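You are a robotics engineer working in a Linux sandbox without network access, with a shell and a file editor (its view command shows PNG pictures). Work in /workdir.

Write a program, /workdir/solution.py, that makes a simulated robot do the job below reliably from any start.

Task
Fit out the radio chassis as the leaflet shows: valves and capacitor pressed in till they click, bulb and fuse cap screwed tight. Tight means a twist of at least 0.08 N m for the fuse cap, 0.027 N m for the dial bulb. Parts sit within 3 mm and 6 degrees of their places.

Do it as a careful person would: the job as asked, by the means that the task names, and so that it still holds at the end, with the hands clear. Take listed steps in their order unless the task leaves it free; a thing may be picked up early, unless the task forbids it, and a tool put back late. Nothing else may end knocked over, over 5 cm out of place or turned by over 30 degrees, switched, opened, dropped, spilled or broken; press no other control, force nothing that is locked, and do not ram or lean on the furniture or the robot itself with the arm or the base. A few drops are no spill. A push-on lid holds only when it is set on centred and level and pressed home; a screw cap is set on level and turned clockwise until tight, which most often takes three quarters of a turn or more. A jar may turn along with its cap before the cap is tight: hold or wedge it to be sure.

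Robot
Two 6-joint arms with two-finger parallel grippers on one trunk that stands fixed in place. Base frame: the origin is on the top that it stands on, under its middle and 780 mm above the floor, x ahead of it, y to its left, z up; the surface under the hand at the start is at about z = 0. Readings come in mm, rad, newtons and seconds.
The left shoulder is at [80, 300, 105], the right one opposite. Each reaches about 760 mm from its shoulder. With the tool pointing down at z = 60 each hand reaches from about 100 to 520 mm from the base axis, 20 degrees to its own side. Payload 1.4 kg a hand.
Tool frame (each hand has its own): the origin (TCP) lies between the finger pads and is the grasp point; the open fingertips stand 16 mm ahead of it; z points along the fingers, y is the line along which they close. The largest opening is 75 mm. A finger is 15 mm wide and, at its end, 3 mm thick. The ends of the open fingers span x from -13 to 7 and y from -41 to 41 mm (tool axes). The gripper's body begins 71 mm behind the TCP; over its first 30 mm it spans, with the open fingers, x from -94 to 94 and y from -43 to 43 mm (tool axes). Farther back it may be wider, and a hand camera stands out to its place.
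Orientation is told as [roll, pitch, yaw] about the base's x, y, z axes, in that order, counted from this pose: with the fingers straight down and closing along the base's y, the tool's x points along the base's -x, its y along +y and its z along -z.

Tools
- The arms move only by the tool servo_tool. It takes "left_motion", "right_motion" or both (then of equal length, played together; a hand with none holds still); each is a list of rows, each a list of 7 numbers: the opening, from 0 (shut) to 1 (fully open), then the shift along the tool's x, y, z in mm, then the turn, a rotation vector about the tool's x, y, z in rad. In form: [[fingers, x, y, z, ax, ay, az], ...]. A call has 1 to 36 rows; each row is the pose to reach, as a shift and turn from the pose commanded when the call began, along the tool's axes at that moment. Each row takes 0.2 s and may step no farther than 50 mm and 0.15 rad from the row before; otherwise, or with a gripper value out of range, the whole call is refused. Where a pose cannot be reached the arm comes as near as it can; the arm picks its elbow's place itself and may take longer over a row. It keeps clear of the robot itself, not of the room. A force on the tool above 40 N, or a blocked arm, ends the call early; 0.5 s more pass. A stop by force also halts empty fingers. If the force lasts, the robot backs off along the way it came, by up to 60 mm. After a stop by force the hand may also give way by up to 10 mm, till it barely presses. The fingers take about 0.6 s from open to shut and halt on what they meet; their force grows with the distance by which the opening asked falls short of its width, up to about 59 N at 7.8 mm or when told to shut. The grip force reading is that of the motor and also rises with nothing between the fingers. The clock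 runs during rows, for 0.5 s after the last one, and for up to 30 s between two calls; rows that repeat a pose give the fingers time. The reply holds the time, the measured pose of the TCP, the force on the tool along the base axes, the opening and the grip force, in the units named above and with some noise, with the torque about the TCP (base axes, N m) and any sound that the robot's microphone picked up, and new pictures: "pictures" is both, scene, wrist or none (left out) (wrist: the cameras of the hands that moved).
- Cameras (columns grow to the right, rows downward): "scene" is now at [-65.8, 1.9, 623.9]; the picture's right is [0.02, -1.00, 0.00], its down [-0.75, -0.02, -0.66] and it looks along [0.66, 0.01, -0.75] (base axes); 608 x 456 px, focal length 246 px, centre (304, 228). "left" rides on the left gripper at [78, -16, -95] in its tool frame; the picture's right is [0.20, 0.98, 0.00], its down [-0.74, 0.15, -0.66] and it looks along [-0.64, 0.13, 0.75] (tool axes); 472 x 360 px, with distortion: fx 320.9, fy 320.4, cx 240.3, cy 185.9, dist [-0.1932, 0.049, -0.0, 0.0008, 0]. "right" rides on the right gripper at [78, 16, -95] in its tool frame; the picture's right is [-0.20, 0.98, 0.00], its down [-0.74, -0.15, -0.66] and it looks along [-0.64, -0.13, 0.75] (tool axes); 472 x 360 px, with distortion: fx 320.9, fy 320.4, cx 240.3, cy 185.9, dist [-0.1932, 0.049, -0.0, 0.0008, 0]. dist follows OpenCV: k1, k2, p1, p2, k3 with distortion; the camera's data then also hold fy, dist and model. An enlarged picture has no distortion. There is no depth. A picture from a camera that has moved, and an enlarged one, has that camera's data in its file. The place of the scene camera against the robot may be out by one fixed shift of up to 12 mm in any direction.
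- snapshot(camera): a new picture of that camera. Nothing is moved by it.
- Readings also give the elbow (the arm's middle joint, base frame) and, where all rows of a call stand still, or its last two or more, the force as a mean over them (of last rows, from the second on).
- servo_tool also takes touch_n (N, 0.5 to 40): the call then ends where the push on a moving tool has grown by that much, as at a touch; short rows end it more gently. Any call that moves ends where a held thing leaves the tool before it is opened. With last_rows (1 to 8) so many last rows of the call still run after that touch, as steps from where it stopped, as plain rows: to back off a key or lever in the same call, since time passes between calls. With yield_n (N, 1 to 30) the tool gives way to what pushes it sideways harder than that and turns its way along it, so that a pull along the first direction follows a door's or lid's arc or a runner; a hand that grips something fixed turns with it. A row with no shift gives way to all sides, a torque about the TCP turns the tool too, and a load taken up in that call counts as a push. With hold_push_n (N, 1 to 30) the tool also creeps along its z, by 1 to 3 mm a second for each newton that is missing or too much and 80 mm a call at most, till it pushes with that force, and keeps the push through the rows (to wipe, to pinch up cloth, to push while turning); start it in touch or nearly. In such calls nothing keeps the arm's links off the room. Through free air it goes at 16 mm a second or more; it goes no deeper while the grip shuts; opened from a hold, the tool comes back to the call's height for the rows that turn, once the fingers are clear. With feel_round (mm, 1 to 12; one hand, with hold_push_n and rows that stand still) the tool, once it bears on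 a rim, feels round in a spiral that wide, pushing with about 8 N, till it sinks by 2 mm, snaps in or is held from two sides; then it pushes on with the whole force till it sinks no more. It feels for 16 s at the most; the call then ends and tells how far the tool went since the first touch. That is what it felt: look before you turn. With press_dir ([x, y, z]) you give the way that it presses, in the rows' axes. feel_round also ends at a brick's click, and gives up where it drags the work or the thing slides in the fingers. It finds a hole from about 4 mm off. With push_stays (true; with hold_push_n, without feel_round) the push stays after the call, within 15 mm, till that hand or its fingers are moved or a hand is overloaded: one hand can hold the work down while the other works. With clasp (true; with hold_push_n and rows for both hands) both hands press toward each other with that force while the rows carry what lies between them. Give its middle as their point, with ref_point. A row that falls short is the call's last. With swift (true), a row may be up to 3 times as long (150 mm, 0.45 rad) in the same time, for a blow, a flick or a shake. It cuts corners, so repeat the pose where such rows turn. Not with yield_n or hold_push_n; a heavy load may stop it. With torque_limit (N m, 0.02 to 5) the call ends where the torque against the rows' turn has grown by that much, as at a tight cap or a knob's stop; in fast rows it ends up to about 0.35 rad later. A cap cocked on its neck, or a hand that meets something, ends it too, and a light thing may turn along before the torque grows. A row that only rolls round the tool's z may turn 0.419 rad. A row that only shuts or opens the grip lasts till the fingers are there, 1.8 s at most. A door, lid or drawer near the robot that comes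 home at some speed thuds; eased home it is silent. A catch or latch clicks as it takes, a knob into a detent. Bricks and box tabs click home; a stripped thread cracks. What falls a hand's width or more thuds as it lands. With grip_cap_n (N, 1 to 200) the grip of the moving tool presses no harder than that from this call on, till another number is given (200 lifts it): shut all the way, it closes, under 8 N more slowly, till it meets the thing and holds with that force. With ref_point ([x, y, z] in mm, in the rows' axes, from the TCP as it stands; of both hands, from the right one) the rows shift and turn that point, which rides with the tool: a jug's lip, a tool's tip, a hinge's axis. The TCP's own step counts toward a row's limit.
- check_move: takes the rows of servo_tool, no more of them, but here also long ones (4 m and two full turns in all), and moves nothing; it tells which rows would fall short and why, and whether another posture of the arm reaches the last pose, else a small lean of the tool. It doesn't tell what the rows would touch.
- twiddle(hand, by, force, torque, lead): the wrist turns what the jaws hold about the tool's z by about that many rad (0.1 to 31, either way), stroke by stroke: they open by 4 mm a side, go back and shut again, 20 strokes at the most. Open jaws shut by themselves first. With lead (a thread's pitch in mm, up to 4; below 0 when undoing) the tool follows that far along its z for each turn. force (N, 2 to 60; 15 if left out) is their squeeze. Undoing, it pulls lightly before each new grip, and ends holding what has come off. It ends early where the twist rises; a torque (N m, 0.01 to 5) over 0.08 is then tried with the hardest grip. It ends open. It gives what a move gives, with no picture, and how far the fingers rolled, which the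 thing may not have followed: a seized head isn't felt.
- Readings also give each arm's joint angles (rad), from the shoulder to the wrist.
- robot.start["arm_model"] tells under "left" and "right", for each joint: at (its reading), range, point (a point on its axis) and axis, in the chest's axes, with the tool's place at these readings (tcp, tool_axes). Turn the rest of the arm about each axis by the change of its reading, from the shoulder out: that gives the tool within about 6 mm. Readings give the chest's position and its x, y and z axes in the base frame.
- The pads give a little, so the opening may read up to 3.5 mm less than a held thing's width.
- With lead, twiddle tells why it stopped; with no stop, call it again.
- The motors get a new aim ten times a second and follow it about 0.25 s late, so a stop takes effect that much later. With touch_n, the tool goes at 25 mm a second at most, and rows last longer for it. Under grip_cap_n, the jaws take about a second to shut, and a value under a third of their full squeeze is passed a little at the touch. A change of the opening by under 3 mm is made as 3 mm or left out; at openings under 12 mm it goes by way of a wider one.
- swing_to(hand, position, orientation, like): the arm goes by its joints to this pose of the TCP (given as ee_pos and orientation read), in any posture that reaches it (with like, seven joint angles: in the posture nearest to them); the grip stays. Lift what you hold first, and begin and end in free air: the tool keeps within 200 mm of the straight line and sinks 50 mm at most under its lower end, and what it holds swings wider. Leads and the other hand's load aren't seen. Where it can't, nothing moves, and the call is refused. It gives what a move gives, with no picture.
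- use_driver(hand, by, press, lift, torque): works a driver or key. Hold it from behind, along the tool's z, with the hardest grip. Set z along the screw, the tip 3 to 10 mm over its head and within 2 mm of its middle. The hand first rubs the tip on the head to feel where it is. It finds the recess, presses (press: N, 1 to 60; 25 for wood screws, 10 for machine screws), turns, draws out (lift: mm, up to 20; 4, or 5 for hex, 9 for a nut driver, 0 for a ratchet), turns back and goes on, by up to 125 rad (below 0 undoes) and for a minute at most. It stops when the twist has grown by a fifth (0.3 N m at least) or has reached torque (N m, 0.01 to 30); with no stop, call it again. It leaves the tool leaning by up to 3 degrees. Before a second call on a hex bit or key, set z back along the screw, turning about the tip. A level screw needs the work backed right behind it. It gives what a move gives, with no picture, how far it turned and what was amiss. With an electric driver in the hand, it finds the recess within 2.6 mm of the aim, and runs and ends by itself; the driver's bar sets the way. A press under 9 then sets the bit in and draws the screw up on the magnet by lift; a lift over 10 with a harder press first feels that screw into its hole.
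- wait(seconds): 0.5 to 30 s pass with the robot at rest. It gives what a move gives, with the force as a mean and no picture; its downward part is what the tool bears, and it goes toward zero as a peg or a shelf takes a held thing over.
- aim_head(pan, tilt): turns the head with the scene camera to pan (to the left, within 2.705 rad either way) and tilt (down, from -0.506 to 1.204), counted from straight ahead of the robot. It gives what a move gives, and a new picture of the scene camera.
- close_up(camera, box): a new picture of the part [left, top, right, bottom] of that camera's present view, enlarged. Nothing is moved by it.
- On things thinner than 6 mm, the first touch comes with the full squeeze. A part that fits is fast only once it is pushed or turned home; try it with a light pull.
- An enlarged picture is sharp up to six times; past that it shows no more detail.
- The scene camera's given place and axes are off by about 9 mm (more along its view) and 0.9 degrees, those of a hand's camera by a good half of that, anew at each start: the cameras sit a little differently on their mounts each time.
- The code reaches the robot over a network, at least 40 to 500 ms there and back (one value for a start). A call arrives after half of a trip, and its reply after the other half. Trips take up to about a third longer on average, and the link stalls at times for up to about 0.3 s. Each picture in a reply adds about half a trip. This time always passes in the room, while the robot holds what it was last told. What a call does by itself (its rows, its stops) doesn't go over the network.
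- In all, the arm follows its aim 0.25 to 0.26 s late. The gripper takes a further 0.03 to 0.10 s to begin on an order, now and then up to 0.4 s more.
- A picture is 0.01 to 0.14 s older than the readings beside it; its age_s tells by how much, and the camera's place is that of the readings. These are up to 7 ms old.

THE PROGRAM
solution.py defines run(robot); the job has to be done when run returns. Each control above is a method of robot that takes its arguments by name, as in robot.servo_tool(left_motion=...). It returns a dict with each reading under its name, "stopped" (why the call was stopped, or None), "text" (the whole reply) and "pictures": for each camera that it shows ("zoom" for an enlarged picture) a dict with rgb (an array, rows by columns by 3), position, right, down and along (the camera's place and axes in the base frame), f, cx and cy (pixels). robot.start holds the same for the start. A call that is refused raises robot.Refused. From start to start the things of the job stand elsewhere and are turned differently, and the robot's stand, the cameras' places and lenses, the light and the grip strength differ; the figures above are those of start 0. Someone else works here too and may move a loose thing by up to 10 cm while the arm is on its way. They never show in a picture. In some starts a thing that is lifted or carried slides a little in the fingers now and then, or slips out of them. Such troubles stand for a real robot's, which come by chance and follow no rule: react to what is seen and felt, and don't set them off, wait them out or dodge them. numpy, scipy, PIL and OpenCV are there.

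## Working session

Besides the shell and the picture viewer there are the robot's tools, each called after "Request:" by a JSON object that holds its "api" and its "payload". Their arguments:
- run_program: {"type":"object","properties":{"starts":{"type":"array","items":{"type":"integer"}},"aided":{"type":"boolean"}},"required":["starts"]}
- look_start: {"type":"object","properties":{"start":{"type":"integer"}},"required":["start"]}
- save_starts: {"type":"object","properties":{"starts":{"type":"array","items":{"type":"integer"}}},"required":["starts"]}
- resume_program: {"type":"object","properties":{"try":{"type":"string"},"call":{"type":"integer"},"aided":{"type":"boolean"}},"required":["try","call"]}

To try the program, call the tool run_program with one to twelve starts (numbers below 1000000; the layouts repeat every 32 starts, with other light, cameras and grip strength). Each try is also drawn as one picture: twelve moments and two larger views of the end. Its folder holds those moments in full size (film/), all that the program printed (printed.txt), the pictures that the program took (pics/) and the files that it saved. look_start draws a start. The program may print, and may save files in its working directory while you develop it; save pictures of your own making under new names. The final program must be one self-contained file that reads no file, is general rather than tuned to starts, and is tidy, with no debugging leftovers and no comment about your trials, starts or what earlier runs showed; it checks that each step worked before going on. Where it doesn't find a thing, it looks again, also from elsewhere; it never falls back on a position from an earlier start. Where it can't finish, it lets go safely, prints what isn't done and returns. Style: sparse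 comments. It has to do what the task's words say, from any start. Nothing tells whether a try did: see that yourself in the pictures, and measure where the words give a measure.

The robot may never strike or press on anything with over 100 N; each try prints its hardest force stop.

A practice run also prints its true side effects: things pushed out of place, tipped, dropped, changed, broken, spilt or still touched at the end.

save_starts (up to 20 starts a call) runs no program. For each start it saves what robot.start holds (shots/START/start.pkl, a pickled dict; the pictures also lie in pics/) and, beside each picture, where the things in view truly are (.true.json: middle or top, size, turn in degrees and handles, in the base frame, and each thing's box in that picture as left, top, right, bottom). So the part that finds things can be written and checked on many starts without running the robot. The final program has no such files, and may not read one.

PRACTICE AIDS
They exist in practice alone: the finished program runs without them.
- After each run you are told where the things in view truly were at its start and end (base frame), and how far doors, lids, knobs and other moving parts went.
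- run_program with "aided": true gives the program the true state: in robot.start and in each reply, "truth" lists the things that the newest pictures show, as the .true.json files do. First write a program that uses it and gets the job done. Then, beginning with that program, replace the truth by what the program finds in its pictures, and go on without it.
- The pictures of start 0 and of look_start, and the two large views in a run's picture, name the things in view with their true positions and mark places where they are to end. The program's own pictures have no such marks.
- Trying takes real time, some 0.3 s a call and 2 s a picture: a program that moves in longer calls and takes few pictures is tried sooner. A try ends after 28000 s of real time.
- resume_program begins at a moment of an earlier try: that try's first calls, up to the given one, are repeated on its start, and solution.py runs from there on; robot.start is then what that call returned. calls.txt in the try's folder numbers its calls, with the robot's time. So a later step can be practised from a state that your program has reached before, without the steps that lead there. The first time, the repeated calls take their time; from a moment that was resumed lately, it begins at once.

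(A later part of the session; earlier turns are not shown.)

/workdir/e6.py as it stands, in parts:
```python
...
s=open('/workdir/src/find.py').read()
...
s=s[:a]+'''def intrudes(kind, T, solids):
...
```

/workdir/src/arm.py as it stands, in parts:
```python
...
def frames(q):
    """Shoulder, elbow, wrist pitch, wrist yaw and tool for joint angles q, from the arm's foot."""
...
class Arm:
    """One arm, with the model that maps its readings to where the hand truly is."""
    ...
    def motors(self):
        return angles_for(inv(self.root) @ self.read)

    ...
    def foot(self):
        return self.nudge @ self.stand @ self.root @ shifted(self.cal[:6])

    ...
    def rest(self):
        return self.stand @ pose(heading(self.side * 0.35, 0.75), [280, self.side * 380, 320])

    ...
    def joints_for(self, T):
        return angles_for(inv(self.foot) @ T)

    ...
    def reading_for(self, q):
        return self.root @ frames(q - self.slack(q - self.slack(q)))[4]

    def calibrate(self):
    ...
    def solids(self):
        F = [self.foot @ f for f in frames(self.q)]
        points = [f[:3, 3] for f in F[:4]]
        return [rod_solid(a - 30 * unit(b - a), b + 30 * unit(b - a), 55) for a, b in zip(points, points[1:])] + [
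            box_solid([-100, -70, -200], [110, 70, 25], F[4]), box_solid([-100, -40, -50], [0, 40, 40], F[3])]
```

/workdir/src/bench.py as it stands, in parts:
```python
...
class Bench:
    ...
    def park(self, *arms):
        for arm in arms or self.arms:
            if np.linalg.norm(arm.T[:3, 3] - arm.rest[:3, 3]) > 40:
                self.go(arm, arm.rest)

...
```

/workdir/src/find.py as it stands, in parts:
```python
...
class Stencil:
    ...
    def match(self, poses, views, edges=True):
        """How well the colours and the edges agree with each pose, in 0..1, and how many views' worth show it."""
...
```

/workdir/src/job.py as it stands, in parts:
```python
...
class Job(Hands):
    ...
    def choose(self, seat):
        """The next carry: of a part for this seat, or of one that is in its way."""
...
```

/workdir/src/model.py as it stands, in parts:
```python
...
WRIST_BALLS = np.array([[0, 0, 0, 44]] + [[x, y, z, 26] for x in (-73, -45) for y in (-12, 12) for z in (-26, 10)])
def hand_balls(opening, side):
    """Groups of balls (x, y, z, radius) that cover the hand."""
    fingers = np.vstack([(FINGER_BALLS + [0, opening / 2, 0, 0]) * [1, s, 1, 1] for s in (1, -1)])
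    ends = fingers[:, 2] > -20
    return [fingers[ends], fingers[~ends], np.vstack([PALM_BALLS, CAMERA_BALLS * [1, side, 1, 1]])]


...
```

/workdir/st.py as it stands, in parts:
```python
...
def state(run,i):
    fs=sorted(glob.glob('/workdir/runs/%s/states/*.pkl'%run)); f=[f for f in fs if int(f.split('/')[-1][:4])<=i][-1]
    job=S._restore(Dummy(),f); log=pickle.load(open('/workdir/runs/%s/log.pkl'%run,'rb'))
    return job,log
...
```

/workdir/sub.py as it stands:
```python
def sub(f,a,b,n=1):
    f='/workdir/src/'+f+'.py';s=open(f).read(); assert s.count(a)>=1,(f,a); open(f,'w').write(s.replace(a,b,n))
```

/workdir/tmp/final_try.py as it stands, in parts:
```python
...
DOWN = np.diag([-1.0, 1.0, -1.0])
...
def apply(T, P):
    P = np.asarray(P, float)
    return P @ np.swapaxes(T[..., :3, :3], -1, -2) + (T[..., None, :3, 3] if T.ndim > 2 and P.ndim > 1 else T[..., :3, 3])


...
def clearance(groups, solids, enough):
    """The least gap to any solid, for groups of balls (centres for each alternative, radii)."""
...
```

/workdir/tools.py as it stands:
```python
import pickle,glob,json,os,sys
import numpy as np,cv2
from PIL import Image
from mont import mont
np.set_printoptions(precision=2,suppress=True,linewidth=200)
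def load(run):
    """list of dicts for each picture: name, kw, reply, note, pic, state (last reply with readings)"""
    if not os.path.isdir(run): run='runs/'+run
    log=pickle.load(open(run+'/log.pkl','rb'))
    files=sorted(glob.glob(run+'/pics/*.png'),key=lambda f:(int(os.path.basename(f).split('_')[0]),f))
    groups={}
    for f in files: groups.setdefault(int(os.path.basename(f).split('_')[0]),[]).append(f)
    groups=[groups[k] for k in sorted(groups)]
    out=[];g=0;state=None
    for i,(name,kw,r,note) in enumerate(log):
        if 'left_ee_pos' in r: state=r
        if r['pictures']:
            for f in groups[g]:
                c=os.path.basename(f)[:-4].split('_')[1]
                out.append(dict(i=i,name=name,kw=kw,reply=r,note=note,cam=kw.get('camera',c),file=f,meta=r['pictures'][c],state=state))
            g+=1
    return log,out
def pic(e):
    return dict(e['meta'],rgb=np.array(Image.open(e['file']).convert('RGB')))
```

```bash
cd /workdir && cat > t25.py <<'EOF'
import sys,pickle,glob,numpy as np
for d in sorted(glob.glob('runs/02[1-6]_start*')):
    try: log=pickle.load(open(d+'/log.pkl','rb'))
    except Exception as e: continue
    worst={}
    for i,(name,kw,r,_) in enumerate(log):
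        if name!='servo_tool' or not isinstance(r,dict): continue
        h='left' if 'left_motion' in kw else 'right'
        q=r[h+'_joint angles']
        if q[0]>worst.get(h,(-9,))[0]: worst[h]=(q[0],i,r[h+'_ee_pos'])
        for l in r['text'].splitlines():
            if 'out of reach' in l: print('   ',d,i,h,r[h+'_ee_pos'],np.round(q,2).tolist(),l[l.index('can:'):][:120])
    print(d,worst)
EOF
./py t25.py
```

```text
runs/021_start32 {'left': (-0.342, 1, [282.4, 380.1, 323.1]), 'right': (0.606, 3, [292.4, -138.3, 156.6])}
runs/022_start32 {'left': (1.424, 117, [187.8, -41.8, 64.1]), 'right': (1.344, 877, [158.6, 144.3, 51.9])}
runs/022_start34 {'left': (1.361, 541, [150.6, 50.6, 49.6]), 'right': (1.436, 383, [109.9, -98.7, 97.7])}
runs/022_start35 {'left': (1.372, 598, [137.4, -39.8, 82.1]), 'right': (1.319, 399, [156.4, 18.5, 26.8])}
runs/022_start36 {'left': (1.377, 609, [139.2, -79.3, 56.2]), 'right': (1.442, 101, [139.0, -119.3, 64.5])}
runs/022_start42 {'left': (1.426, 495, [149.9, -48.3, 54.2]), 'right': (1.405, 99, [277.2, -15.7, 116.4])}
runs/022_start43 {'left': (0.901, 17, [335.2, -19.1, 165.9]), 'right': (1.23, 27, [198.5, -18.7, 169.5])}
runs/022_start45 {'left': (1.454, 504, [183.4, 188.8, 69.9]), 'right': (1.45, 385, [113.5, 95.0, 51.1])}
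runs/022_start46 {'left': (1.351, 476, [154.3, -99.8, 78.2]), 'right': (1.321, 525, [159.7, -82.5, 46.2])}
runs/023_start69 {'left': (1.445, 227, [215.1, -168.4, 67.7]), 'right': (1.51, 105, [134.1, 40.3, 62.6])}
runs/023_start70 {'left': (1.325, 311, [190.3, 165.2, 214.2]), 'right': (1.375, 35, [173.2, 86.8, 172.4])}
runs/023_start71 {'left': (1.309, 15, [182.6, -42.6, 170.7]), 'right': (1.36, 602, [146.8, 130.6, 96.4])}
runs/023_start72 {'left': (1.382, 545, [161.4, -39.4, 36.2]), 'right': (1.299, 633, [152.3, 29.7, 91.6])}
runs/023_start73 {'left': (1.332, 571, [160.7, -90.5, 82.6]), 'right': (1.361, 264, [151.7, -155.6, 68.9])}
runs/023_start75 {'left': (1.381, 570, [161.9, 60.1, 68.7]), 'right': (1.3, 590, [169.7, 90.1, 54.0])}
runs/023_start76 {'left': (1.283, 508, [155.1, -36.0, 86.3]), 'right': (1.267, 830, [137.1, -31.7, 96.5])}
runs/023_start79 {'left': (1.368, 659, [137.9, -124.6, 73.9]), 'right': (1.456, 101, [262.5, -8.5, 114.4])}
runs/024_start100 {'left': (1.428, 549, [146.2, -82.0, 51.1]), 'right': (1.463, 573, [108.0, 153.0, 103.5])}
runs/024_start70 {'left': (1.374, 167, [189.8, 31.2, 56.9]), 'right': (1.447, 546, [110.6, 97.6, 90.4])}
runs/024_start74 {'left': (1.431, 631, [150.1, -81.2, 56.2]), 'right': (1.414, 100, [275.1, -21.6, 110.4])}
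runs/024_start77 {'left': (1.349, 972, [182.9, -122.6, 59.9]), 'right': (1.475, 631, [138.1, 2.5, 57.1])}
runs/024_start96 {'left': (1.354, 499, [196.1, 154.0, 214.1]), 'right': (1.346, 101, [291.1, 15.9, 108.3])}
runs/024_start97 {'left': (1.339, 657, [174.5, -169.8, 97.0]), 'right': (1.382, 723, [145.4, 165.8, 99.1])}
runs/024_start98 {'left': (1.37, 646, [146.8, -127.7, 96.6]), 'right': (1.436, 463, [110.4, -98.6, 99.7])}
runs/024_start99 {'left': (1.367, 664, [139.2, -40.8, 81.3]), 'right': (1.431, 102, [281.6, 80.6, 115.3])}
runs/025_start101 {'left': (1.333, 15, [171.7, -51.4, 167.3]), 'right': (1.525, 441, [86.5, -84.3, 102.6])}
runs/025_start102 {'left': (1.41, 671, [149.6, -76.7, 45.9]), 'right': (1.431, 594, [148.3, 31.8, 71.1])}
runs/025_start103 {'left': (1.309, 46, [196.1, 155.8, 203.0]), 'right': (1.367, 608, [145.1, 133.3, 94.1])}
runs/025_start104 {'left': (1.363, 102, [205.3, 3.6, 66.1]), 'right': (1.365, 471, [113.6, -50.6, 93.6])}
runs/025_start77 {'left': (1.361, 840, [178.7, -122.6, 60.9]), 'right': (1.356, 613, [139.3, 60.5, 99.1])}
runs/025_start78 {'left': (1.4, 524, [163.4, -99.4, 52.0]), 'right': (1.316, 592, [158.2, -83.5, 29.7])}
runs/025_start96 {'left': (1.424, 117, [187.6, -39.5, 66.4]), 'right': (1.34, 1020, [157.2, 129.5, 101.6])}
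runs/025_start98 {'left': (1.358, 556, [153.0, -83.1, 50.9]), 'right': (1.415, 444, [173.5, -107.8, 63.7])}
runs/026_start105 {'left': (1.361, 614, [143.2, -92.1, 85.2]), 'right': (1.429, 262, [132.3, -45.7, 59.7])}
runs/026_start106 {'left': (1.426, 545, [148.1, -48.0, 47.5]), 'right': (1.417, 99, [280.4, 39.2, 117.1])}
runs/026_start107 {'left': (1.281, 564, [165.5, 69.1, 28.2]), 'right': (1.318, 663, [171.9, 129.6, 72.5])}
runs/026_start108 {'left': (1.279, 511, [156.8, -35.0, 85.7]), 'right': (1.271, 581, [147.3, 15.9, 76.0])}
runs/026_start109 {'left': (1.354, 802, [182.5, -125.7, 57.3]), 'right': (1.342, 530, [156.7, 65.2, 51.7])}
runs/026_start110 {'left': (1.374, 542, [150.7, -152.9, 92.8]), 'right': (1.349, 475, [108.7, -96.2, 92.7])}
runs/026_start111 {'left': (1.368, 593, [138.2, -124.9, 73.2]), 'right': (1.421, 392, [99.5, -112.7, 104.5])}
    runs/026_start128 734 right [199.8, 236.8, 54.4] [1.39, 0.94, 0.0, 0.78, 1.09, 2.07, 1.3] can: row 3 (row 3: the arm would meet the other arm; short by 13.0 mm and 0.0 rad)
    runs/026_start128 781 right [215.1, 234.7, 28.3] [1.35, 0.74, 0.0, 1.29, 0.58, 2.02, 1.27] can: row 2 (row 2: the arm would meet the robot's body; short by 4.0 mm and 0.0 rad)
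    runs/026_start128 825 right [237.7, 209.6, 55.0] [1.38, 0.85, 0.0, 0.98, 0.99, 2.3, 1.36] can: row 16 (row 16: the arm would meet the other arm; short by 20.0 mm and 0.087 rad)
runs/026_start128 {'left': (1.405, 119, [110.1, 95.6, 29.0]), 'right': (1.41, 110, [125.9, 112.1, 19.0])}
```

```bash
cd /workdir && cat src/kin.py | sed -n 60,161p; sed -n 150,197p src/model.py; cat t19.py | head -30; cat lib.py | head -30
```

```text
def inv(T):
    return np.linalg.inv(T)


def apply(T, P):
    P = np.asarray(P, float)
    return P @ np.swapaxes(T[..., :3, :3], -1, -2) + (T[..., None, :3, 3] if T.ndim > 2 and P.ndim > 1 else T[..., :3, 3])


def shifted(x):
    return pose(rot(x[3:6]), x[:3])


def twist_of(T):
    return np.r_[T[:3, 3], Rot.from_matrix(T[:3, :3]).as_rotvec()]


def between(A, B, share):
    return A @ shifted(share * twist_of(inv(A) @ B))


def angle_between(a, b):
    return np.arccos(np.clip((unit(a) * unit(b)).sum(-1), -1, 1))


def turn_to(a, b):
    """The least turn that takes direction a to b."""
    return pose(rot(unit(np.cross(a, b)) * angle_between(a, b)), [0, 0, 0])


def corners(lo, hi):
    return np.array([[x, y, z] for x in (lo[0], hi[0]) for y in (lo[1], hi[1]) for z in (lo[2], hi[2])], float)


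def heading(azimuth, lean, roll=0.0):
    """Tool axes that lean from straight down toward the azimuth, the camera underneath."""
    return rot([0, 0, azimuth]) @ rot([0, -lean, 0]) @ DOWN @ rot([0, 0, roll])


class Block:
    """A convex body, for hiding what lies behind it."""

    def __init__(self, points):
        hull = ConvexHull(points)
        self.points = hull.points[hull.vertices]
        self.planes = np.unique(hull.equations.round(4), axis=0)
        self.centre = (self.points.max(0) + self.points.min(0)) / 2
        self.radius = np.linalg.norm(self.points - self.centre, axis=1).max()

    def entry(self, P, d, grow):
        """After what share of the way d from each point the body is met; infinite where it is not."""
        P, d = np.broadcast_arrays(P, d)
        t = np.clip(((self.centre - P) * d).sum(1) / (d * d).sum(1), 0, 1)
        near = np.linalg.norm(P + t[:, None] * d - self.centre, axis=1) < self.radius + grow
        share = np.full(len(P), np.inf)
        if near.any():
            out = P[near] @ self.planes[:, :3].T + self.planes[:, 3] - grow
            rate = d[near] @ self.planes[:, :3].T
            t = -out / np.where(np.abs(rate) < 1e-9, 1e-9, rate)
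            enter = np.where(rate < 0, t, 0).max(1, initial=0)
            share[near] = np.where(enter < np.where(rate >= 0, t, 1).min(1, initial=1), enter, np.inf)
        return share

    def hides(self, P, eye, grow):
        return np.isfinite(self.entry(P, eye - P, grow))


class Solid:
    """A box, or with two half sizes a cylinder, to keep clear of."""

    def __init__(self, T, half):
        self.back, self.half = inv(T).astype(np.float32), np.array(half, np.float32)

    def distance(self, P):
        x, y, z = self.back[:3, :3] @ P.reshape(-1, 3).T + self.back[:3, 3:]
        sides = [np.sqrt(x * x + y * y)] if len(self.half) == 2 else [np.abs(x), np.abs(y)]
        d = np.array(sides + [np.abs(z)]) - self.half[:, None]
        return (np.sqrt((np.maximum(d, 0) ** 2).sum(0)) + np.minimum(d.max(0), 0)).reshape(P.shape[:-1])


def box_solid(lo, hi, T=np.eye(4)):
    return Solid(T @ shift((np.array(lo) + hi) / 2), (np.array(hi) - lo) / 2)


def rod_solid(a, b, radius):
    return Solid(shift((a + b) / 2) @ turn_to(UP, b - a + 1e-6), [radius, np.linalg.norm(b - a) / 2])


def clearance(groups, solids, enough):
    """The least gap to any solid, for groups of balls (centres for each alternative, radii)."""
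    gap = np.full(len(groups[0][0]), float(enough))
    for P, radii in groups:
        P = P.astype(np.float32)
        middle = P.mean(1)
        size = (np.linalg.norm(P[0] - middle[0], axis=1) + radii).max()
        for solid in solids:
            near = (solid.distance(middle) - size < gap) & (gap > -8)
            if near.any():
                gap[near] = np.minimum(gap[near], (solid.distance(P[near]) - radii).min(1))
    return gap

KINDS = [BULB, FUSE, CAP, LARGE, CAPACITOR, RED, SMALL, CAN, COPPER, SILVER]
KIT = KINDS + [SMALL, CAN] * 2

# ---------------------------------------------------------------- the hand, in the tool frame

FULL = 75.0
TIP = 16.8
FINGER_OUTLINE = np.array([[-39, 1.4, -23.5], [-5, -0.2, 14.9], [6.5, 0.3, 17], [7.65, 2.6, 16.5], [8, 7.4, -11], [8.1, 23.8, -50.5]])
FINGER = [Block([[-5, 0, 15], [6.5, 0, 17], [7.6, 2.6, 16.5], [-5, 2.6, 15], [8, 0.5, -11], [8, 7.4, -11],
                 [-28, 1, -11], [-28, 6, -11]]),
          Block([[8, 0.5, -11], [8, 7.4, -11], [-28, 1, -11], [-28, 6, -11], [9, 2, -60], [9, 25, -60], [8.1, 24, -50],
                 [-80, 2, -60], [-80, 25, -60]])]
PALM = Block(corners([-94, -45, -101], [12, 45, -60]))


def finger_edges(opening):
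    def contour(eye, step):
        sides = [(FINGER_OUTLINE + [0, opening / 2, 0]) * [1, s, 1] for s in (1, -1)]
        return joined([segment(a, b, step) for side in sides for a, b in zip(side, side[1:])])
    return contour


def finger_balls():
    balls = []
    for z in (TIP - 0.5, 12, 7, 1, -5, -11, -19, -28, -38, -48, -58):
        back = max(-5.5 - 1.2 * (TIP - z), -86)
        thick = np.interp(-z, [-TIP, 11, 50], [2.6, 7.4, 24])
        margin = np.interp(-z, [-TIP, 0, 50], [0.5, 1.0, 4.0])
        for x in np.linspace(back, 7.6, 3 + int((7.6 - back) / (9 if z > -12 else 22))):
            balls += [[x, 0.5 + margin, z, margin], [x, thick, z, margin]]
    return np.array(balls)


FINGER_BALLS = finger_balls()
PALM_BALLS = np.array([[x, y, -80, 18] for x in (-80, -42, -4) for y in (-34, 0, 34)] + [[-44, 0, z, 40] for z in (-115, -150)])
CAMERA_BALLS = np.array([[15, -8, -125, 16], [48, -13, -119, 16], [86, -18, -107, 25]])
# the wrist and its motor, in the frame of the wrist's yaw joint
WRIST_BALLS = np.array([[0, 0, 0, 44]] + [[x, y, z, 26] for x in (-73, -45) for y in (-12, 12) for z in (-26, 10)])


def hand_balls(opening, side):
    """Groups of balls (x, y, z, radius) that cover the hand."""
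    fingers = np.vstack([(FINGER_BALLS + [0, opening / 2, 0, 0]) * [1, s, 1, 1] for s in (1, -1)])
    ends = fingers[:, 2] > -20
    return [fingers[ends], fingers[~ends], np.vstack([PALM_BALLS, CAMERA_BALLS * [1, side, 1, 1]])]


def hand_covers(T, opening):
from sv import *
import multiprocessing as mp
def one(arg):
    run,b=arg
    try:
        job,log,views=views_of(run,b); t=time.process_time()
        known=[p for p in job.parts if floor_at(*p.T[:2,3])==PLATE]
        parts=search(views,known,search_area([]),own(job)); tr=truth(log,b); bad=[]; low=9
        for p in parts:
            if p in known: continue
            d=min([np.linalg.norm(c-p.middle) for k,c,o in tr if k is p.kind]+[999]); low=min(low,p.merit)
            if d>5 or p.merit<-0.08: bad.append('%s %.2f %s off %.0f'%(p.kind.name,p.merit,p.middle.round(),d))
        solids=own(job)+[p.kind.solid(p.T) for p in parts]; bodies=FURNITURE+COLLARS[-2:]+[(p.kind.block,p.T) for p in parts]; fp=[]
        for kind in (SMALL,CAN,SILVER,FUSE,CAP,BULB,CAPACITOR):
            for T,sc in [f for f in candidates(kind,views,search_area([]),solids,3) if not intrudes(kind,f[0],solids)][:3]:
                if sc>kind.usual-0.15:
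                    T,m=appraise(kind,T,views,bodies)
                    if m>-0.19 and not intrudes(kind,T,solids): fp.append((round(float(m),2),kind.name,(T@kind.middle)[:3,3].round().tolist()))
        bad.append('FALSE %s'%sorted(fp)[::-1][:3])
        miss=[k.name for k in KINDS if [p.kind for p in parts].count(k)<KIT.count(k)]
        return '%s %d views %d found %d low %.2f cpu %.0f %s %s'%(run,b,len(views),len(parts),low,time.process_time()-t,'MISSING %s'%miss if miss else '','; '.join(bad))
    except Exception as e:
        import traceback; return '%s %d ERR %s'%(run,b,traceback.format_exc()[-300:])
if __name__=='__main__':
    jobs=[]
    for pat in sys.argv[2:]:
        for d in sorted(glob.glob('/workdir/runs/%s*'%pat)):
            run=d.split('/')[-1]; jobs+=[(run,b) for b in surveys(run)[:int(sys.argv[1])]]
    with mp.Pool(2) as p:
        for r in p.imap(one,jobs): print(r,flush=True)
from tools import *
for _f in ('kin','vis','model','arm','plan','look','find','bench','job'): exec(compile(open('/workdir/src/%s.py'%_f).read(),'/workdir/src/%s.py'%_f,'exec'))
```

```bash
cd /workdir && cat > t26.py <<'EOF'
from lib import *
import pickle,glob
out=[]
class R: pass
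for d in sorted(glob.glob('runs/02[4-6]_start*')):
    log=pickle.load(open(d+'/log.pkl','rb'))
    st=pickle.load(open('shots/0/start.pkl','rb')) if glob.glob('shots/0/start.pkl') else None
    rb=R(); rb.start=dict(st); rb.start.update({k:v for k,v in log[0][2].items() if k!='pictures'})
    arms=[Arm(rb,'left'),Arm(rb,'right')]
    for i,(name,kw,r,_) in enumerate(log):
        if name!='servo_tool' or not isinstance(r,dict): continue
        a=arms[0 if 'left_motion' in kw else 1]; o=arms[a.side>0]
        a.reply=o.reply=r
        if r[a.hand+'_joint angles'][0]<1.0 or a.side*r[a.hand+'_ee_pos'][1]>-100: continue
        q=a.motors[None]
        F=[a.foot@f for f in frames(q)]
        groups=[(apply(F[4],b[:,:3]),b[:,3]) for b in hand_balls(a.opening,a.side)]
        sh,el,pi=(f[:,None,:3,3] for f in F[:3])
        groups.append((np.concatenate([el+s*(pi-el) for s in (0,.25,.5,.75,1)],1),np.full(5,48)))
        groups.append((apply(F[3],WRIST_BALLS[:,:3]),WRIST_BALLS[:,3]))
        g=[round(float(clearance([gr],o.solids(),200)[0])) for gr in groups]; p=[round(float(clearance([gr],[o.plinth],200)[0])) for gr in groups]
        out.append((min(g+p),d[5:],i,a.hand,g,p,'OUT' if 'out of reach' in r['text'] else ''))
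out.sort()
for o in out[:25]: print(o)
print(arms[0].root[:3,3],arms[0].rest[:3,3])
EOF
./py t26.py
```

```text
(-16, '026_start128', 780, 'right', [76, 45, 7, 95, 53], [48, 33, -16, 157, 93], '')
(-16, '026_start128', 781, 'right', [76, 45, 7, 95, 53], [48, 33, -16, 157, 93], 'OUT')
(-15, '026_start128', 825, 'right', [97, 65, 7, 69, 26], [76, 57, -15, 172, 105], 'OUT')
(-10, '026_start128', 732, 'right', [49, 29, -10, 49, 8], [34, 34, 16, 186, 118], '')
(-8, '026_start128', 734, 'right', [52, 29, -8, 54, 11], [33, 30, 11, 179, 112], 'OUT')
(-1, '025_start101', 578, 'right', [21, -1, 3, 82, 33], [3, 27, 63, 196, 128], '')
(-1, '026_start109', 527, 'right', [114, 93, 41, 52, -1], [94, 82, 35, 200, 147], '')
(0, '026_start109', 522, 'right', [95, 78, 36, 48, 0], [77, 72, 43, 200, 150], '')
(2, '025_start101', 577, 'right', [24, 2, 7, 80, 30], [10, 36, 72, 200, 138], '')
(3, '025_start101', 579, 'right', [24, 3, 4, 82, 33], [7, 27, 62, 195, 128], '')
(6, '025_start101', 580, 'right', [26, 6, 8, 71, 19], [18, 52, 87, 200, 155], '')
(8, '024_start99', 405, 'left', [47, 42, 41, 80, 8], [38, 55, 85, 200, 159], '')
(8, '026_start128', 420, 'left', [56, 46, 47, 74, 8], [47, 67, 97, 200, 167], '')
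(9, '024_start99', 488, 'left', [47, 41, 41, 81, 9], [38, 55, 85, 200, 158], '')
(10, '026_start109', 524, 'right', [110, 82, 40, 54, 10], [85, 66, 16, 188, 126], '')
(10, '026_start109', 526, 'right', [119, 89, 40, 55, 12], [91, 69, 10, 180, 119], '')
(11, '026_start109', 525, 'right', [117, 86, 41, 55, 12], [89, 68, 11, 181, 120], '')
(12, '024_start77', 555, 'right', [117, 87, 45, 72, 23], [87, 66, 12, 181, 120], '')
(12, '024_start77', 556, 'right', [121, 92, 46, 73, 24], [91, 70, 12, 181, 120], '')
(13, '024_start100', 578, 'right', [39, 13, 14, 89, 28], [28, 60, 98, 200, 160], '')
(13, '025_start101', 575, 'right', [35, 13, 18, 82, 28], [34, 71, 107, 200, 173], '')
(13, '026_start128', 778, 'right', [59, 46, 18, 100, 50], [41, 40, 13, 186, 120], '')
(14, '025_start102', 581, 'right', [92, 58, 53, 54, 14], [76, 62, 78, 200, 151], '')
(14, '025_start98', 583, 'right', [35, 14, 15, 82, 31], [18, 31, 63, 199, 131], '')
(15, '024_start100', 576, 'right', [43, 16, 16, 87, 23], [15, 36, 72, 200, 135], '')
[ 59.9 300.  105.1] [280. 380. 320.]
```

```bash
cd /workdir && cp -r src src_v11 && cat > e13.py <<'EOF'
from sub import sub
sub('arm', """        self.grip, self.clicked, self.barred = 1.0, False, []
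""", """        self.grip, self.clicked = 1.0, False
        self.barred, self.partner = [], []
""")
sub('arm', "clearance(groups, [self.plinth], enough))", "clearance(groups, [self.plinth] + self.partner, enough))")
sub('bench', """            self.calibrate(arm)
            self.park(arm)
""", """            self.calibrate(arm)
            self.park(arm)
            self.arms[arm.side > 0].partner = arm.solids() + [arm.plinth]
""")
sub('job', "(Trouble, robot.Refused, ValueError)", "(Trouble, robot.Refused, ValueError, LookupError)")
sub('dev', "if k != 'robot'}, load", "if k not in ('robot', 'partner')}, load")
sub('dev', "{'barred': [], ", "{'barred': [], 'partner': [], ")
EOF
./py e13.py && ./build.sh && sed -n 50,76p src/dev.py && cat sv.py st.py | head -60; ls runs/026_start128 | head -30
```

```text
    if len(self.robot.log) - seat.n0 > int(open('/workdir/tmp/calls').read()): raise _Enough('calls')
    if _tm.time() - Job.t0 > float(open('/workdir/tmp/limit').read()): raise _Enough('time')
    self.true(seat); _save(self, 'advance'); self.robot.save()
    return _advance(self, seat)
class _Enough(Exception): pass
Job.advance = _limited
def _save(job, tag):
    parts = job.parts + [a.load for a in job.arms if a.load and a.load not in job.parts]
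    st = dict(parts=[dict(vars(p), kind=p.kind.name) for p in parts], clutter=[vars(c) for c in job.clutter], cy=getattr(job, '_cy', None),
              job={k: v for k, v in vars(job).items() if k not in ('robot', 'arms', 'parts', 'lost', 'clutter', 'seats', 'setbacks')},
              arms=[dict({k: v for k, v in vars(a).items() if k not in ('robot', 'partner')}, load=parts.index(a.load) if a.load else None, reply=job.robot._slim(a.reply)) for a in job.arms])
    st['job']['head'] = dict(job.head, rgb=np.zeros(job.head['rgb'].shape[:2] + (0,)))
    for c in st['clutter']: c['field'] = c['field'].astype(np.float16).astype(np.float32)
    import gzip; _os.makedirs('states', exist_ok=True)
    _pk.dump(st, gzip.open('states/%04d_%s.pkl' % (len(job.robot.log) - 1, tag), 'wb', 1))
def _restore(robot, path):
    import gzip; st = _pk.load(gzip.open(path, 'rb')); job = Job.__new__(Job); vars(job).update(st['job']); job.robot = robot; job.lost = []
    job.seats = [Seat(*step) for step in STEPS]; job.setbacks = (Trouble, robot.Refused, np.linalg.LinAlgError)
    def make(cls, d): o = cls.__new__(cls); vars(o).update(d); return o
    job.parts = [make(Part, {'home': bool(d['socket']), 'ends_known': not TRUE_NAMES[d['kind']].spot, **d, 'kind': TRUE_NAMES[d['kind']]}) for d in st['parts']]
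    job.clutter = [make(Clutter, d) for d in st['clutter']]
    job.arms = [make(Arm, dict({'barred': [], 'partner': [], 'clicked': False, **d}, robot=robot, load=None if d['load'] is None else job.parts[d['load']])) for d in st['arms']]
    return job
_insert = Job.insert
def _saving_insert(self, arm, seat):
    _save(self, 'insert'); return _insert(self, arm, seat)
Job.insert = _saving_insert
from st import *
import cv2, time, re
def pic(run,log,i):
    c,p=list(log[i][2]['pictures'].items())[0]
    files=sorted(glob.glob('/workdir/runs/%s/pics/*.png'%run),key=lambda f:int(f.split('/')[-1].split('_')[0]))
    f=files[sum(len(l[2]['pictures']) for l in log[:i])]
    return dict(log[i][2],pictures={c:dict(p,rgb=cv2.imread(f)[...,::-1].copy())})
def surveys(run):
    """last call of each pass of a survey"""
    out=[]
    for l in open('/workdir/runs/%s/notes.txt'%run):
        m=re.match(r'(\d+) (INCOMPLETE|survey)',l)
        if m and int(m.group(1)) not in out: out.append(int(m.group(1)))
    return out
def views_of(run,b):
    fs=sorted(glob.glob('/workdir/runs/%s/states/*.pkl'%run)); first=int(fs[0].split('/')[-1][:4])
    job,log=state(run,max(b,first))
    a=b
    while not (log[a][0]=='close_up' and log[a][1]['camera']=='scene'): a-=1
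    while log[a-1][0]=='close_up' and log[a-1][1]['camera']=='scene' and log[a][1]['box']!=log[a-2][1].get('box') : a-=1
    class R:
        def close_up(s,**k): return pic(run,log,s.i)
    r=R(); r.log=[0]; job.robot=r; groups={'scene':[],'left':[],'right':[]}
    if b<first: job.parts=[]
    for arm in job.arms: arm.robot=r
    for i in range(a,b+1):
        if log[i][0]!='close_up': continue
        j=i
        for arm in job.arms:
            j=i
            while not (log[j][0]=='servo_tool' and arm.hand+'_motion' in log[j][1]): j-=1
            arm.reply=log[j][2]; arm.nudge=np.eye(4)
        r.i=i; c=log[i][1]['camera']
        if c=='scene': groups[c].append(job.scene(corners([0,0,0],[1,1,1])))
        else:
            v=job.arms[c=='right'].look(); locate([v],[3,2,1],(2,0.005),job.bodies(),landmarks); groups[c].append(v)
        groups[c][-1].call=i
    groups['scene']=groups['scene'][-2:] if len(groups['scene'])>2 and np.allclose(groups['scene'][0].c,groups['scene'][-2].c) else groups['scene']
    locate(groups['scene'],[3,2,1],(4,0.006),job.bodies(),landmarks)
    return job,log,[v for g in groups.values() for v in prepared(g)]
def truth(log,b):
    cy=[o['centre'][1] for o in log[0][2]['truth'] if o['name']=='radio chassis'][0]; seen=[]
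    for l in log[max(0,b-42):b+1][::-1]:
        for o in l[2].get('truth') or []:
            k=S.TRUE_NAMES.get(o['name']); c=np.array(o['centre'])-[390.3,cy,0]
            if k and not any(k is k2 and np.linalg.norm(c-c2)<8 for k2,c2,_ in seen): seen.append((k,c,o))
    return seen
def own(job): return BULK+[job.neck]+[a.plinth for a in job.arms]
import sys,glob,pickle,numpy as np
import solution as S
from solution import *
np.set_printoptions(precision=1,suppress=True,linewidth=200)
class Dummy:
    Refused=KeyError
    log=[0]
def state(run,i):
    fs=sorted(glob.glob('/workdir/runs/%s/states/*.pkl'%run)); f=[f for f in fs if int(f.split('/')[-1][:4])<=i][-1]
    job=S._restore(Dummy(),f); log=pickle.load(open('/workdir/runs/%s/log.pkl'%run,'rb'))
    return job,log
def at(job,log,i):
calls.txt
d0087_confirm.jpg
d0092_hold.jpg
d0094_hold.jpg
d0101_confirm.jpg
d0106_hold.jpg
d0108_hold.jpg
d0118_confirm.jpg
d0123_hold.jpg
d0125_hold.jpg
d0134_confirm.jpg
d0139_hold.jpg
d0141_hold.jpg
d0143_hold.jpg
d0146_hold.jpg
d0152_hold.jpg
d0157_EXAMINE.jpg
d0224_EXAMINE.jpg
d0230_confirm.jpg
d0235_hold.jpg
d0237_hold.jpg
d0239_hold.jpg
d0242_hold.jpg
d0248_hold.jpg
d0255_EXAMINE.jpg
d0261_confirm.jpg
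d0266_hold.jpg
d0268_hold.jpg
d0270_hold.jpg
d0274_hold.jpg
```

```bash
cd /workdir && cat > t27.py <<'EOF'
from st import *
import re,time,multiprocessing as mp
def one(arg):
    run,i,name,sock=arg
    try:
        job,log=state(run,i); out=[]
        seat=[s for s in job.seats if s.name==sock and s.kind.name==name]
        if not seat: return None
        for use in (0,1):
            for a in job.arms:
                o=job.arms[a.side>0]; q=o.joints_for(o.rest); keep=o.reply
                T=o.reading_for(q); o.reply=dict(keep,**{o.hand+'_ee_pos':T[:3,3],o.hand+'_orientation':Rot.from_matrix(T[:3,:3]@DOWN.T).as_euler('xyz')})
                a.partner=(o.solids()+[o.plinth])*use; o.reply=keep
            t=time.process_time()
            try: plan,m=job.choose(seat[0]); out.append((m.arm.hand,m.level,round(float(m.cost),1),round(time.process_time()-t,1)))
            except Trouble as e: out.append(str(e))
        return run,i,name,out
    except Exception as e:
        import traceback; return run,i,traceback.format_exc()[-300:]
jobs=[]
for d in sorted(glob.glob('runs/026_start*')+glob.glob('runs/025_start*')):
    run=d[5:]
    for l in open(d+'/notes.txt'):
        m=re.match(r'(\d+) move (.*) (left|right) level ([12]) cost \S+ tilt \S+ for (.*)',l)
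        if m and m.group(2) in('screening can','small valve','silver coil'): jobs.append((run,int(m.group(1)),m.group(2),m.group(5).strip()))
print(len(jobs))
with mp.Pool(2) as p:
    for r in p.imap(one,jobs):
        if r and (len(r)<4 or r[3][0][:3]!=r[3][1][:3]): print(r,flush=True)
EOF
time timeout 560 ./py t27.py
```

```text
108
('026_start128', 730, 'screening can', [('right', 1, 6.8, 0.7), ('left', 2, 6.7, 1.3)])
('026_start128', 776, 'screening can', [('right', 1, 10.9, 0.8), ('left', 2, 6.9, 1.4)])
('026_start128', 823, 'screening can', [('right', 1, 8.0, 0.8), ('left', 2, 6.6, 1.2)])
real	2m52.815s
user	4m55.944s
sys	0m10.948s
```

```bash
cd /workdir && ./py final.py solution.py && sed -n 1,60p src/kin.py && cat src/vis.py
```

```text
unused in contour {'eye'}
2127 lines; longest 136 ; over 140: 0
"""Fits out the radio chassis: finds each part, stands it up if need be, and sets it in its socket."""
import cv2
import numpy as np
from scipy import ndimage
from scipy.optimize import milp
from scipy.spatial import ConvexHull
from scipy.spatial.transform import Rotation as Rot

cv2.setNumThreads(1)


class Trouble(Exception):
    """A step has not gone as it should."""


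class Loosened(Trouble):
    """A part was heard to pop out of its socket while the hand was at this place."""

    def __init__(self, place):
        super().__init__('a part has popped out of its socket')
        self.place = place


# ---------------------------------------------------------------- geometry

UP = np.array([0.0, 0.0, 1.0])
DOWN = np.diag([-1.0, 1.0, -1.0])


def unit(v):
    v = np.asarray(v, float)
    return v / np.maximum(np.linalg.norm(v, axis=-1, keepdims=True), 1e-12)


def rot(v):
    return Rot.from_rotvec(v).as_matrix()


def about(axis, angle):
    """Turns about the x, y or z axis, as 4 x 4 matrices."""
    T = np.zeros(np.shape(angle) + (4, 4)) + np.eye(4)
    i, j = (axis + 1) % 3, (axis + 2) % 3
    T[..., i, i] = T[..., j, j] = np.cos(angle)
    T[..., j, i] = np.sin(angle)
    T[..., i, j] = -np.sin(angle)
    return T


def pose(R, p):
    T = np.eye(4)
    T[:3, :3], T[:3, 3] = R, p
    return T


def shift(p):
    T = np.zeros(np.shape(p)[:-1] + (4, 4)) + np.eye(4)
    T[..., :3, 3] = p
    return T



# ---------------------------------------------------------------- pictures

def camera_pose(pic):
    R = np.array([pic['right'], pic['down'], pic['along']], float).T
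    return pose(Rot.from_matrix(R).as_matrix(), pic['position'])


class View:
    """An undistorted picture. T is the camera's pose in the chassis frame, given its pose as read."""

    def __init__(self, pic):
        self.rgb = np.asarray(pic['rgb'], np.uint8)
        self.h, self.w = self.rgb.shape[:2]
        self.f = pic['f']
        self.c = np.array([pic['cx'], pic['cy']]) - 0.5
        self.given = camera_pose(pic)
        self.T = self.given
        self.tone = np.log(cv2.GaussianBlur(self.rgb.astype(np.float32), (0, 0), 0.7) + 30)
        self.covers = []
        self.colours = self.bare = self.depth = self.motors = self.tool = None
        self.cache = {}

    def pixels(self, Pc):
        return self.c + self.f * Pc[..., :2] / np.maximum(Pc[..., 2:], 1.0)

    def project(self, P):
        return self.pixels(apply(inv(self.T), P))

    def rays(self, uv):
        uv = np.asarray(uv, float)
        return np.concatenate([(uv - self.c) / self.f, np.ones(uv.shape[:-1] + (1,))], -1) @ self.T[:3, :3].T

    def on_plane(self, uv, z):
        d = self.rays(uv)
        return self.T[:3, 3] + d * ((z - self.T[2, 3]) / np.minimum(d[..., 2:], -1e-6))

    def shows(self, uv, border=2):
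        ok = (uv[..., 0] > border) & (uv[..., 0] < self.w - 1 - border)
        ok &= (uv[..., 1] > border) & (uv[..., 1] < self.h - 1 - border)
        return ok

    def lookup(self, image, uv):
        return image[np.clip(uv[..., 1] + 0.5, 0, self.h - 1).astype(int), np.clip(uv[..., 0] + 0.5, 0, self.w - 1).astype(int)]

    def edges_along(self, uv, normal, reach):
        """The strongest edges on each normal: their offsets in pixels and their strengths in 0..1."""
        s = np.arange(-np.ceil(reach) - 2, np.ceil(reach) + 3)
        line = uv[:, None] + s[None, :, None] * normal[:, None]
        along = normal[:, None, ::-1] * [1, -1]
        prof = sum(cv2.remap(self.tone, (line + k * along).astype(np.float32), None, cv2.INTER_LINEAR,
                             borderMode=cv2.BORDER_REPLICATE) for k in (-2, -1, 0, 1, 2)) / 5
        d = prof[:, 2:] - prof[:, :-2]
        grey = d.mean(2, keepdims=True)
        mag = np.sqrt(grey[..., 0] ** 2 + 2 * ((d - grey) ** 2).sum(2))
        a, b, c = mag[:, :-2], mag[:, 1:-1], mag[:, 2:]
        peak = np.where((b > a) & (b >= c), b, 0)
        at = s[2:-2] + np.clip(0.5 * (a - c) / np.minimum(a - 2 * b + c, -1e-9), -0.5, 0.5)
        best = np.argsort(-peak, 1)[:, :6]
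        peak = np.take_along_axis(peak, best, 1)
        return np.take_along_axis(at, best, 1), peak ** 2 / (peak ** 2 + 0.07 ** 2)

    def oriented(self, spread):
        """For each of 12 normal directions, how strong an edge lies within about `spread` pixels."""
        spread = int(round(spread))
        if spread not in self.cache:
            tone = cv2.GaussianBlur(self.tone, (0, 0), 0.8)
            grey = tone.mean(2, keepdims=True)
            tone = grey / 3 ** 0.5 + 2 ** 0.5 * (tone - grey)
            gx, gy = (cv2.Sobel(tone, cv2.CV_32F, *k, scale=0.25) for k in ((1, 0), (0, 1)))
            xx, yy, xy = (cv2.GaussianBlur((p * q).sum(2), (0, 0), 1.0) for p, q in ((gx, gx), (gy, gy), (gx, gy)))
            power, angle = np.hypot(xx - yy, 2 * xy), np.arctan2(2 * xy, xx - yy)
            strength = power / (power + 0.045 ** 2)
            disc = cv2.getStructuringElement(cv2.MORPH_ELLIPSE, (2 * spread + 1,) * 2)
            maps = []
            for k in range(12):
                m = (strength * np.exp(3.0 * (np.cos(angle - k * np.pi / 6) - 1))).astype(np.float32)
                maps.append(cv2.blur(cv2.dilate(m, disc), (spread // 2 * 2 + 1,) * 2))
            self.cache[spread] = np.stack([(255 * m).astype(np.uint8) for m in maps], -1)
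        return self.cache[spread]

    def edge_support(self, uv, tangent, spread):
        k = np.round(np.arctan2(tangent[..., 0], -tangent[..., 1]) * 12 / np.pi).astype(int) % 12
        v = np.clip(uv[..., 1] + 0.5, 0, self.h - 1).astype(int)
        return self.oriented(spread)[v, np.clip(uv[..., 0] + 0.5, 0, self.w - 1).astype(int), k] / np.float32(255)

    def hues(self):
        """Brightness, warmth and redness against yellowness, as logarithms."""
        logs = np.log(cv2.GaussianBlur(self.rgb.astype(np.float32), (0, 0), 1.0) + 6)
        return logs @ np.array([[1 / 3, 1, 1], [1 / 3, 0, -2], [1 / 3, -1, 1]], np.float32)


def circle(r, z, step, centre=(0, 0)):
    a = np.linspace(0, 2 * np.pi, max(8, int(2 * np.pi * r / step)), endpoint=False)
    out = np.c_[np.cos(a), np.sin(a), 0 * a]
    return r * out + [centre[0], centre[1], z], np.c_[-out[:, 1], out[:, 0], 0 * a], out


def segment(a, b, step):
    a, b = np.asarray(a, float), np.asarray(b, float)
    n = max(1, int(np.linalg.norm(b - a) / step))
    return a + ((np.arange(n) + 0.5) / n)[:, None] * (b - a), np.tile(unit(b - a), (n, 1))


def box_edges(lo, hi, eye, step, rounded=0.0, inner=True):
    """The outline of a box as seen from the eye, and the edges inside it."""
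    ends, lines = np.array([np.add(lo, rounded), np.subtract(hi, rounded)], float), []
    for k in range(3):
        across = [(k + 1) % 3, (k + 2) % 3]
        for sides in ([0, 0], [0, 1], [1, 0], [1, 1]):
            a, b = ends.copy()
            a[across] = b[across] = ends[sides, across]
            out = np.zeros(3)
            out[across] = np.subtract(sides, 0.5)
            facing = ((eye - a) * out > 0).sum()
            if facing == 1:
                normal = np.cross(b - a, eye - a)
                out = normal * np.sign(normal @ out)
            if facing == 1 or (facing and inner):
                lines.append(segment(a + rounded * unit(out), b + rounded * unit(out), step))
    return lines


def lathe_edges(profile, marks, eye, step):
    """Outline of a turned body (profile: height, radius) and its marked circles, as seen from the eye."""
    lines, across, bearing = [], np.hypot(eye[0], eye[1]) + 1e-9, np.arctan2(eye[1], eye[0])
    normals = [unit([z1 - z0, r0 - r1]) for (z0, r0), (z1, r1) in zip(profile, profile[1:])]
    for (z0, r0), (z1, r1), (nr, nz) in zip(profile, profile[1:], normals):
        c = (r0 - nz * (eye[2] - z0) / nr) / across if abs(nr) > 1e-6 else 2
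        if abs(c) < 1:
            for a in (bearing + np.arccos(c), bearing - np.arccos(c)):
                lines.append(segment([r0 * np.cos(a), r0 * np.sin(a), z0], [r1 * np.cos(a), r1 * np.sin(a), z1], step))
    for (z, r), before, after in zip(profile[1:], normals, normals[1:]):
        P, tangent, out = circle(r, z, step)
        radial = out @ eye - r
        one, other = (n[0] * radial + n[1] * (eye[2] - z) > 0 for n in (before, after))
        keep = one | other if z in marks else one ^ other
        lines.append((P[keep], tangent[keep]))
    return lines


def joined(lines):
    return np.vstack([P for P, _ in lines]), np.vstack([t for _, t in lines])


def hidden(P, eye, bodies, grow=-0.4):
    """Which points are covered by any of the bodies, given as (block, its pose)."""
    gone = np.zeros(len(P), bool)
    for block, T in bodies:
        back = inv(T)
        gone |= block.hides(apply(back, P), apply(back, eye), grow)
    return gone


class Fit:
    """Moves model contours onto picture edges, from coarse to fine, under a Gaussian prior.

    sights: (view, contour) pairs, contour(eye, step) giving points and tangents in the body's frame.
    place(x): the body's pose in the camera of each sight. prior(x): whitened residuals.
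    """

    def __init__(self, sights, place, prior, x, widths, step=2.0):
        self.x = np.array(x, float)
        for width in widths:
            found = [self.gather(view, contour, T, width, step) for (view, contour), T in zip(sights, place(self.x))]
            for shrink in (1.0, 1.0, 0.7, 0.7):
                self.step(found, place, prior, width * shrink)
        self.found = [self.gather(view, contour, T, widths[-1], step) for (view, contour), T in zip(sights, place(self.x))]
        self.hits = [(power * np.exp(-0.5 * (at / max(1.0, 0.45 * scale)) ** 2)).max(1, initial=0)
                     for _, _, _, _, at, power, scale in self.found]
        self.count = sum(len(h) for h in self.hits)
        self.score = sum(h.sum() for h in self.hits) / max(self.count, 20)

    @staticmethod
    def gather(view, contour, T, width, step):
        P, tangent = contour(inv(T)[:3, 3], step)
        Pc = apply(T, P)
        uv = view.pixels(Pc)
        d = view.pixels(apply(T, P + 0.1 * tangent)) - uv
        length = np.linalg.norm(d, axis=1)
        ok = view.shows(uv, 3) & (Pc[:, 2] > 20) & (length > 0.025 * view.f / np.maximum(Pc[:, 2], 20))
        if not ok.any():
            return view, P[ok], uv[ok], uv[ok], np.zeros((0, 1)), np.zeros((0, 1)), 1.0
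        normal = d[ok, ::-1] * [1, -1] / length[ok, None]
        scale = view.f / np.median(Pc[ok, 2])
        at, power = view.edges_along(uv[ok], normal, max(2.5, 2.5 * width * scale))
        return view, P[ok], uv[ok], normal, at, power, scale

    def step(self, found, place, prior, width):
        def offsets(x):
            return np.concatenate([((view.pixels(apply(T, P)) - uv) * normal).sum(1)
                                   for (view, P, uv, normal, *_), T in zip(found, place(x))] + [prior(x)])

        now = offsets(self.x)
        aim, weight, start = np.zeros(len(now)), np.ones(len(now)), 0
        for _, P, _, _, at, power, scale in found:
            part = slice(start, start + len(P))
            start += len(P)
            sigma = max(0.8, width * scale)
            w = power * np.exp(-0.5 * ((at - now[part, None]) / sigma) ** 2)
            total = w.sum(1)
            aim[part] = (w * at).sum(1) / (total + 1e-12)
            weight[part] = total / (total + 0.25) / (2 * sigma) ** 2
        J = np.array([(offsets(self.x + 1e-4 * e) - now) / 1e-4 for e in np.eye(len(self.x))]).T
        self.information = (J * weight[:, None]).T @ J + 1e-9 * np.eye(len(self.x))
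        self.x = self.x + np.linalg.solve(self.information, J.T @ (weight * (aim - now)))


def whitener(information, slip, wobble):
    return inv(np.linalg.cholesky(inv(information) + np.diag([slip] * 3 + [wobble] * 3) ** 2))


def box_round(Pc, f, centre, size):
    """The box of a camera's picture that holds these points (camera frame), with a border."""
    uv = centre + f * Pc[:, :2] / np.maximum(Pc[:, 2:], 10)
    half = np.maximum(np.ptp(uv, axis=0) * 0.55 + 6, 0.085 * np.array(size))
    half = min((half / size).max(), 0.5) * np.array(size)
    middle = np.clip((uv.max(0) + uv.min(0)) / 2, half, size - half)
    return [float(v) for v in np.r_[middle - half, middle + half]]
```

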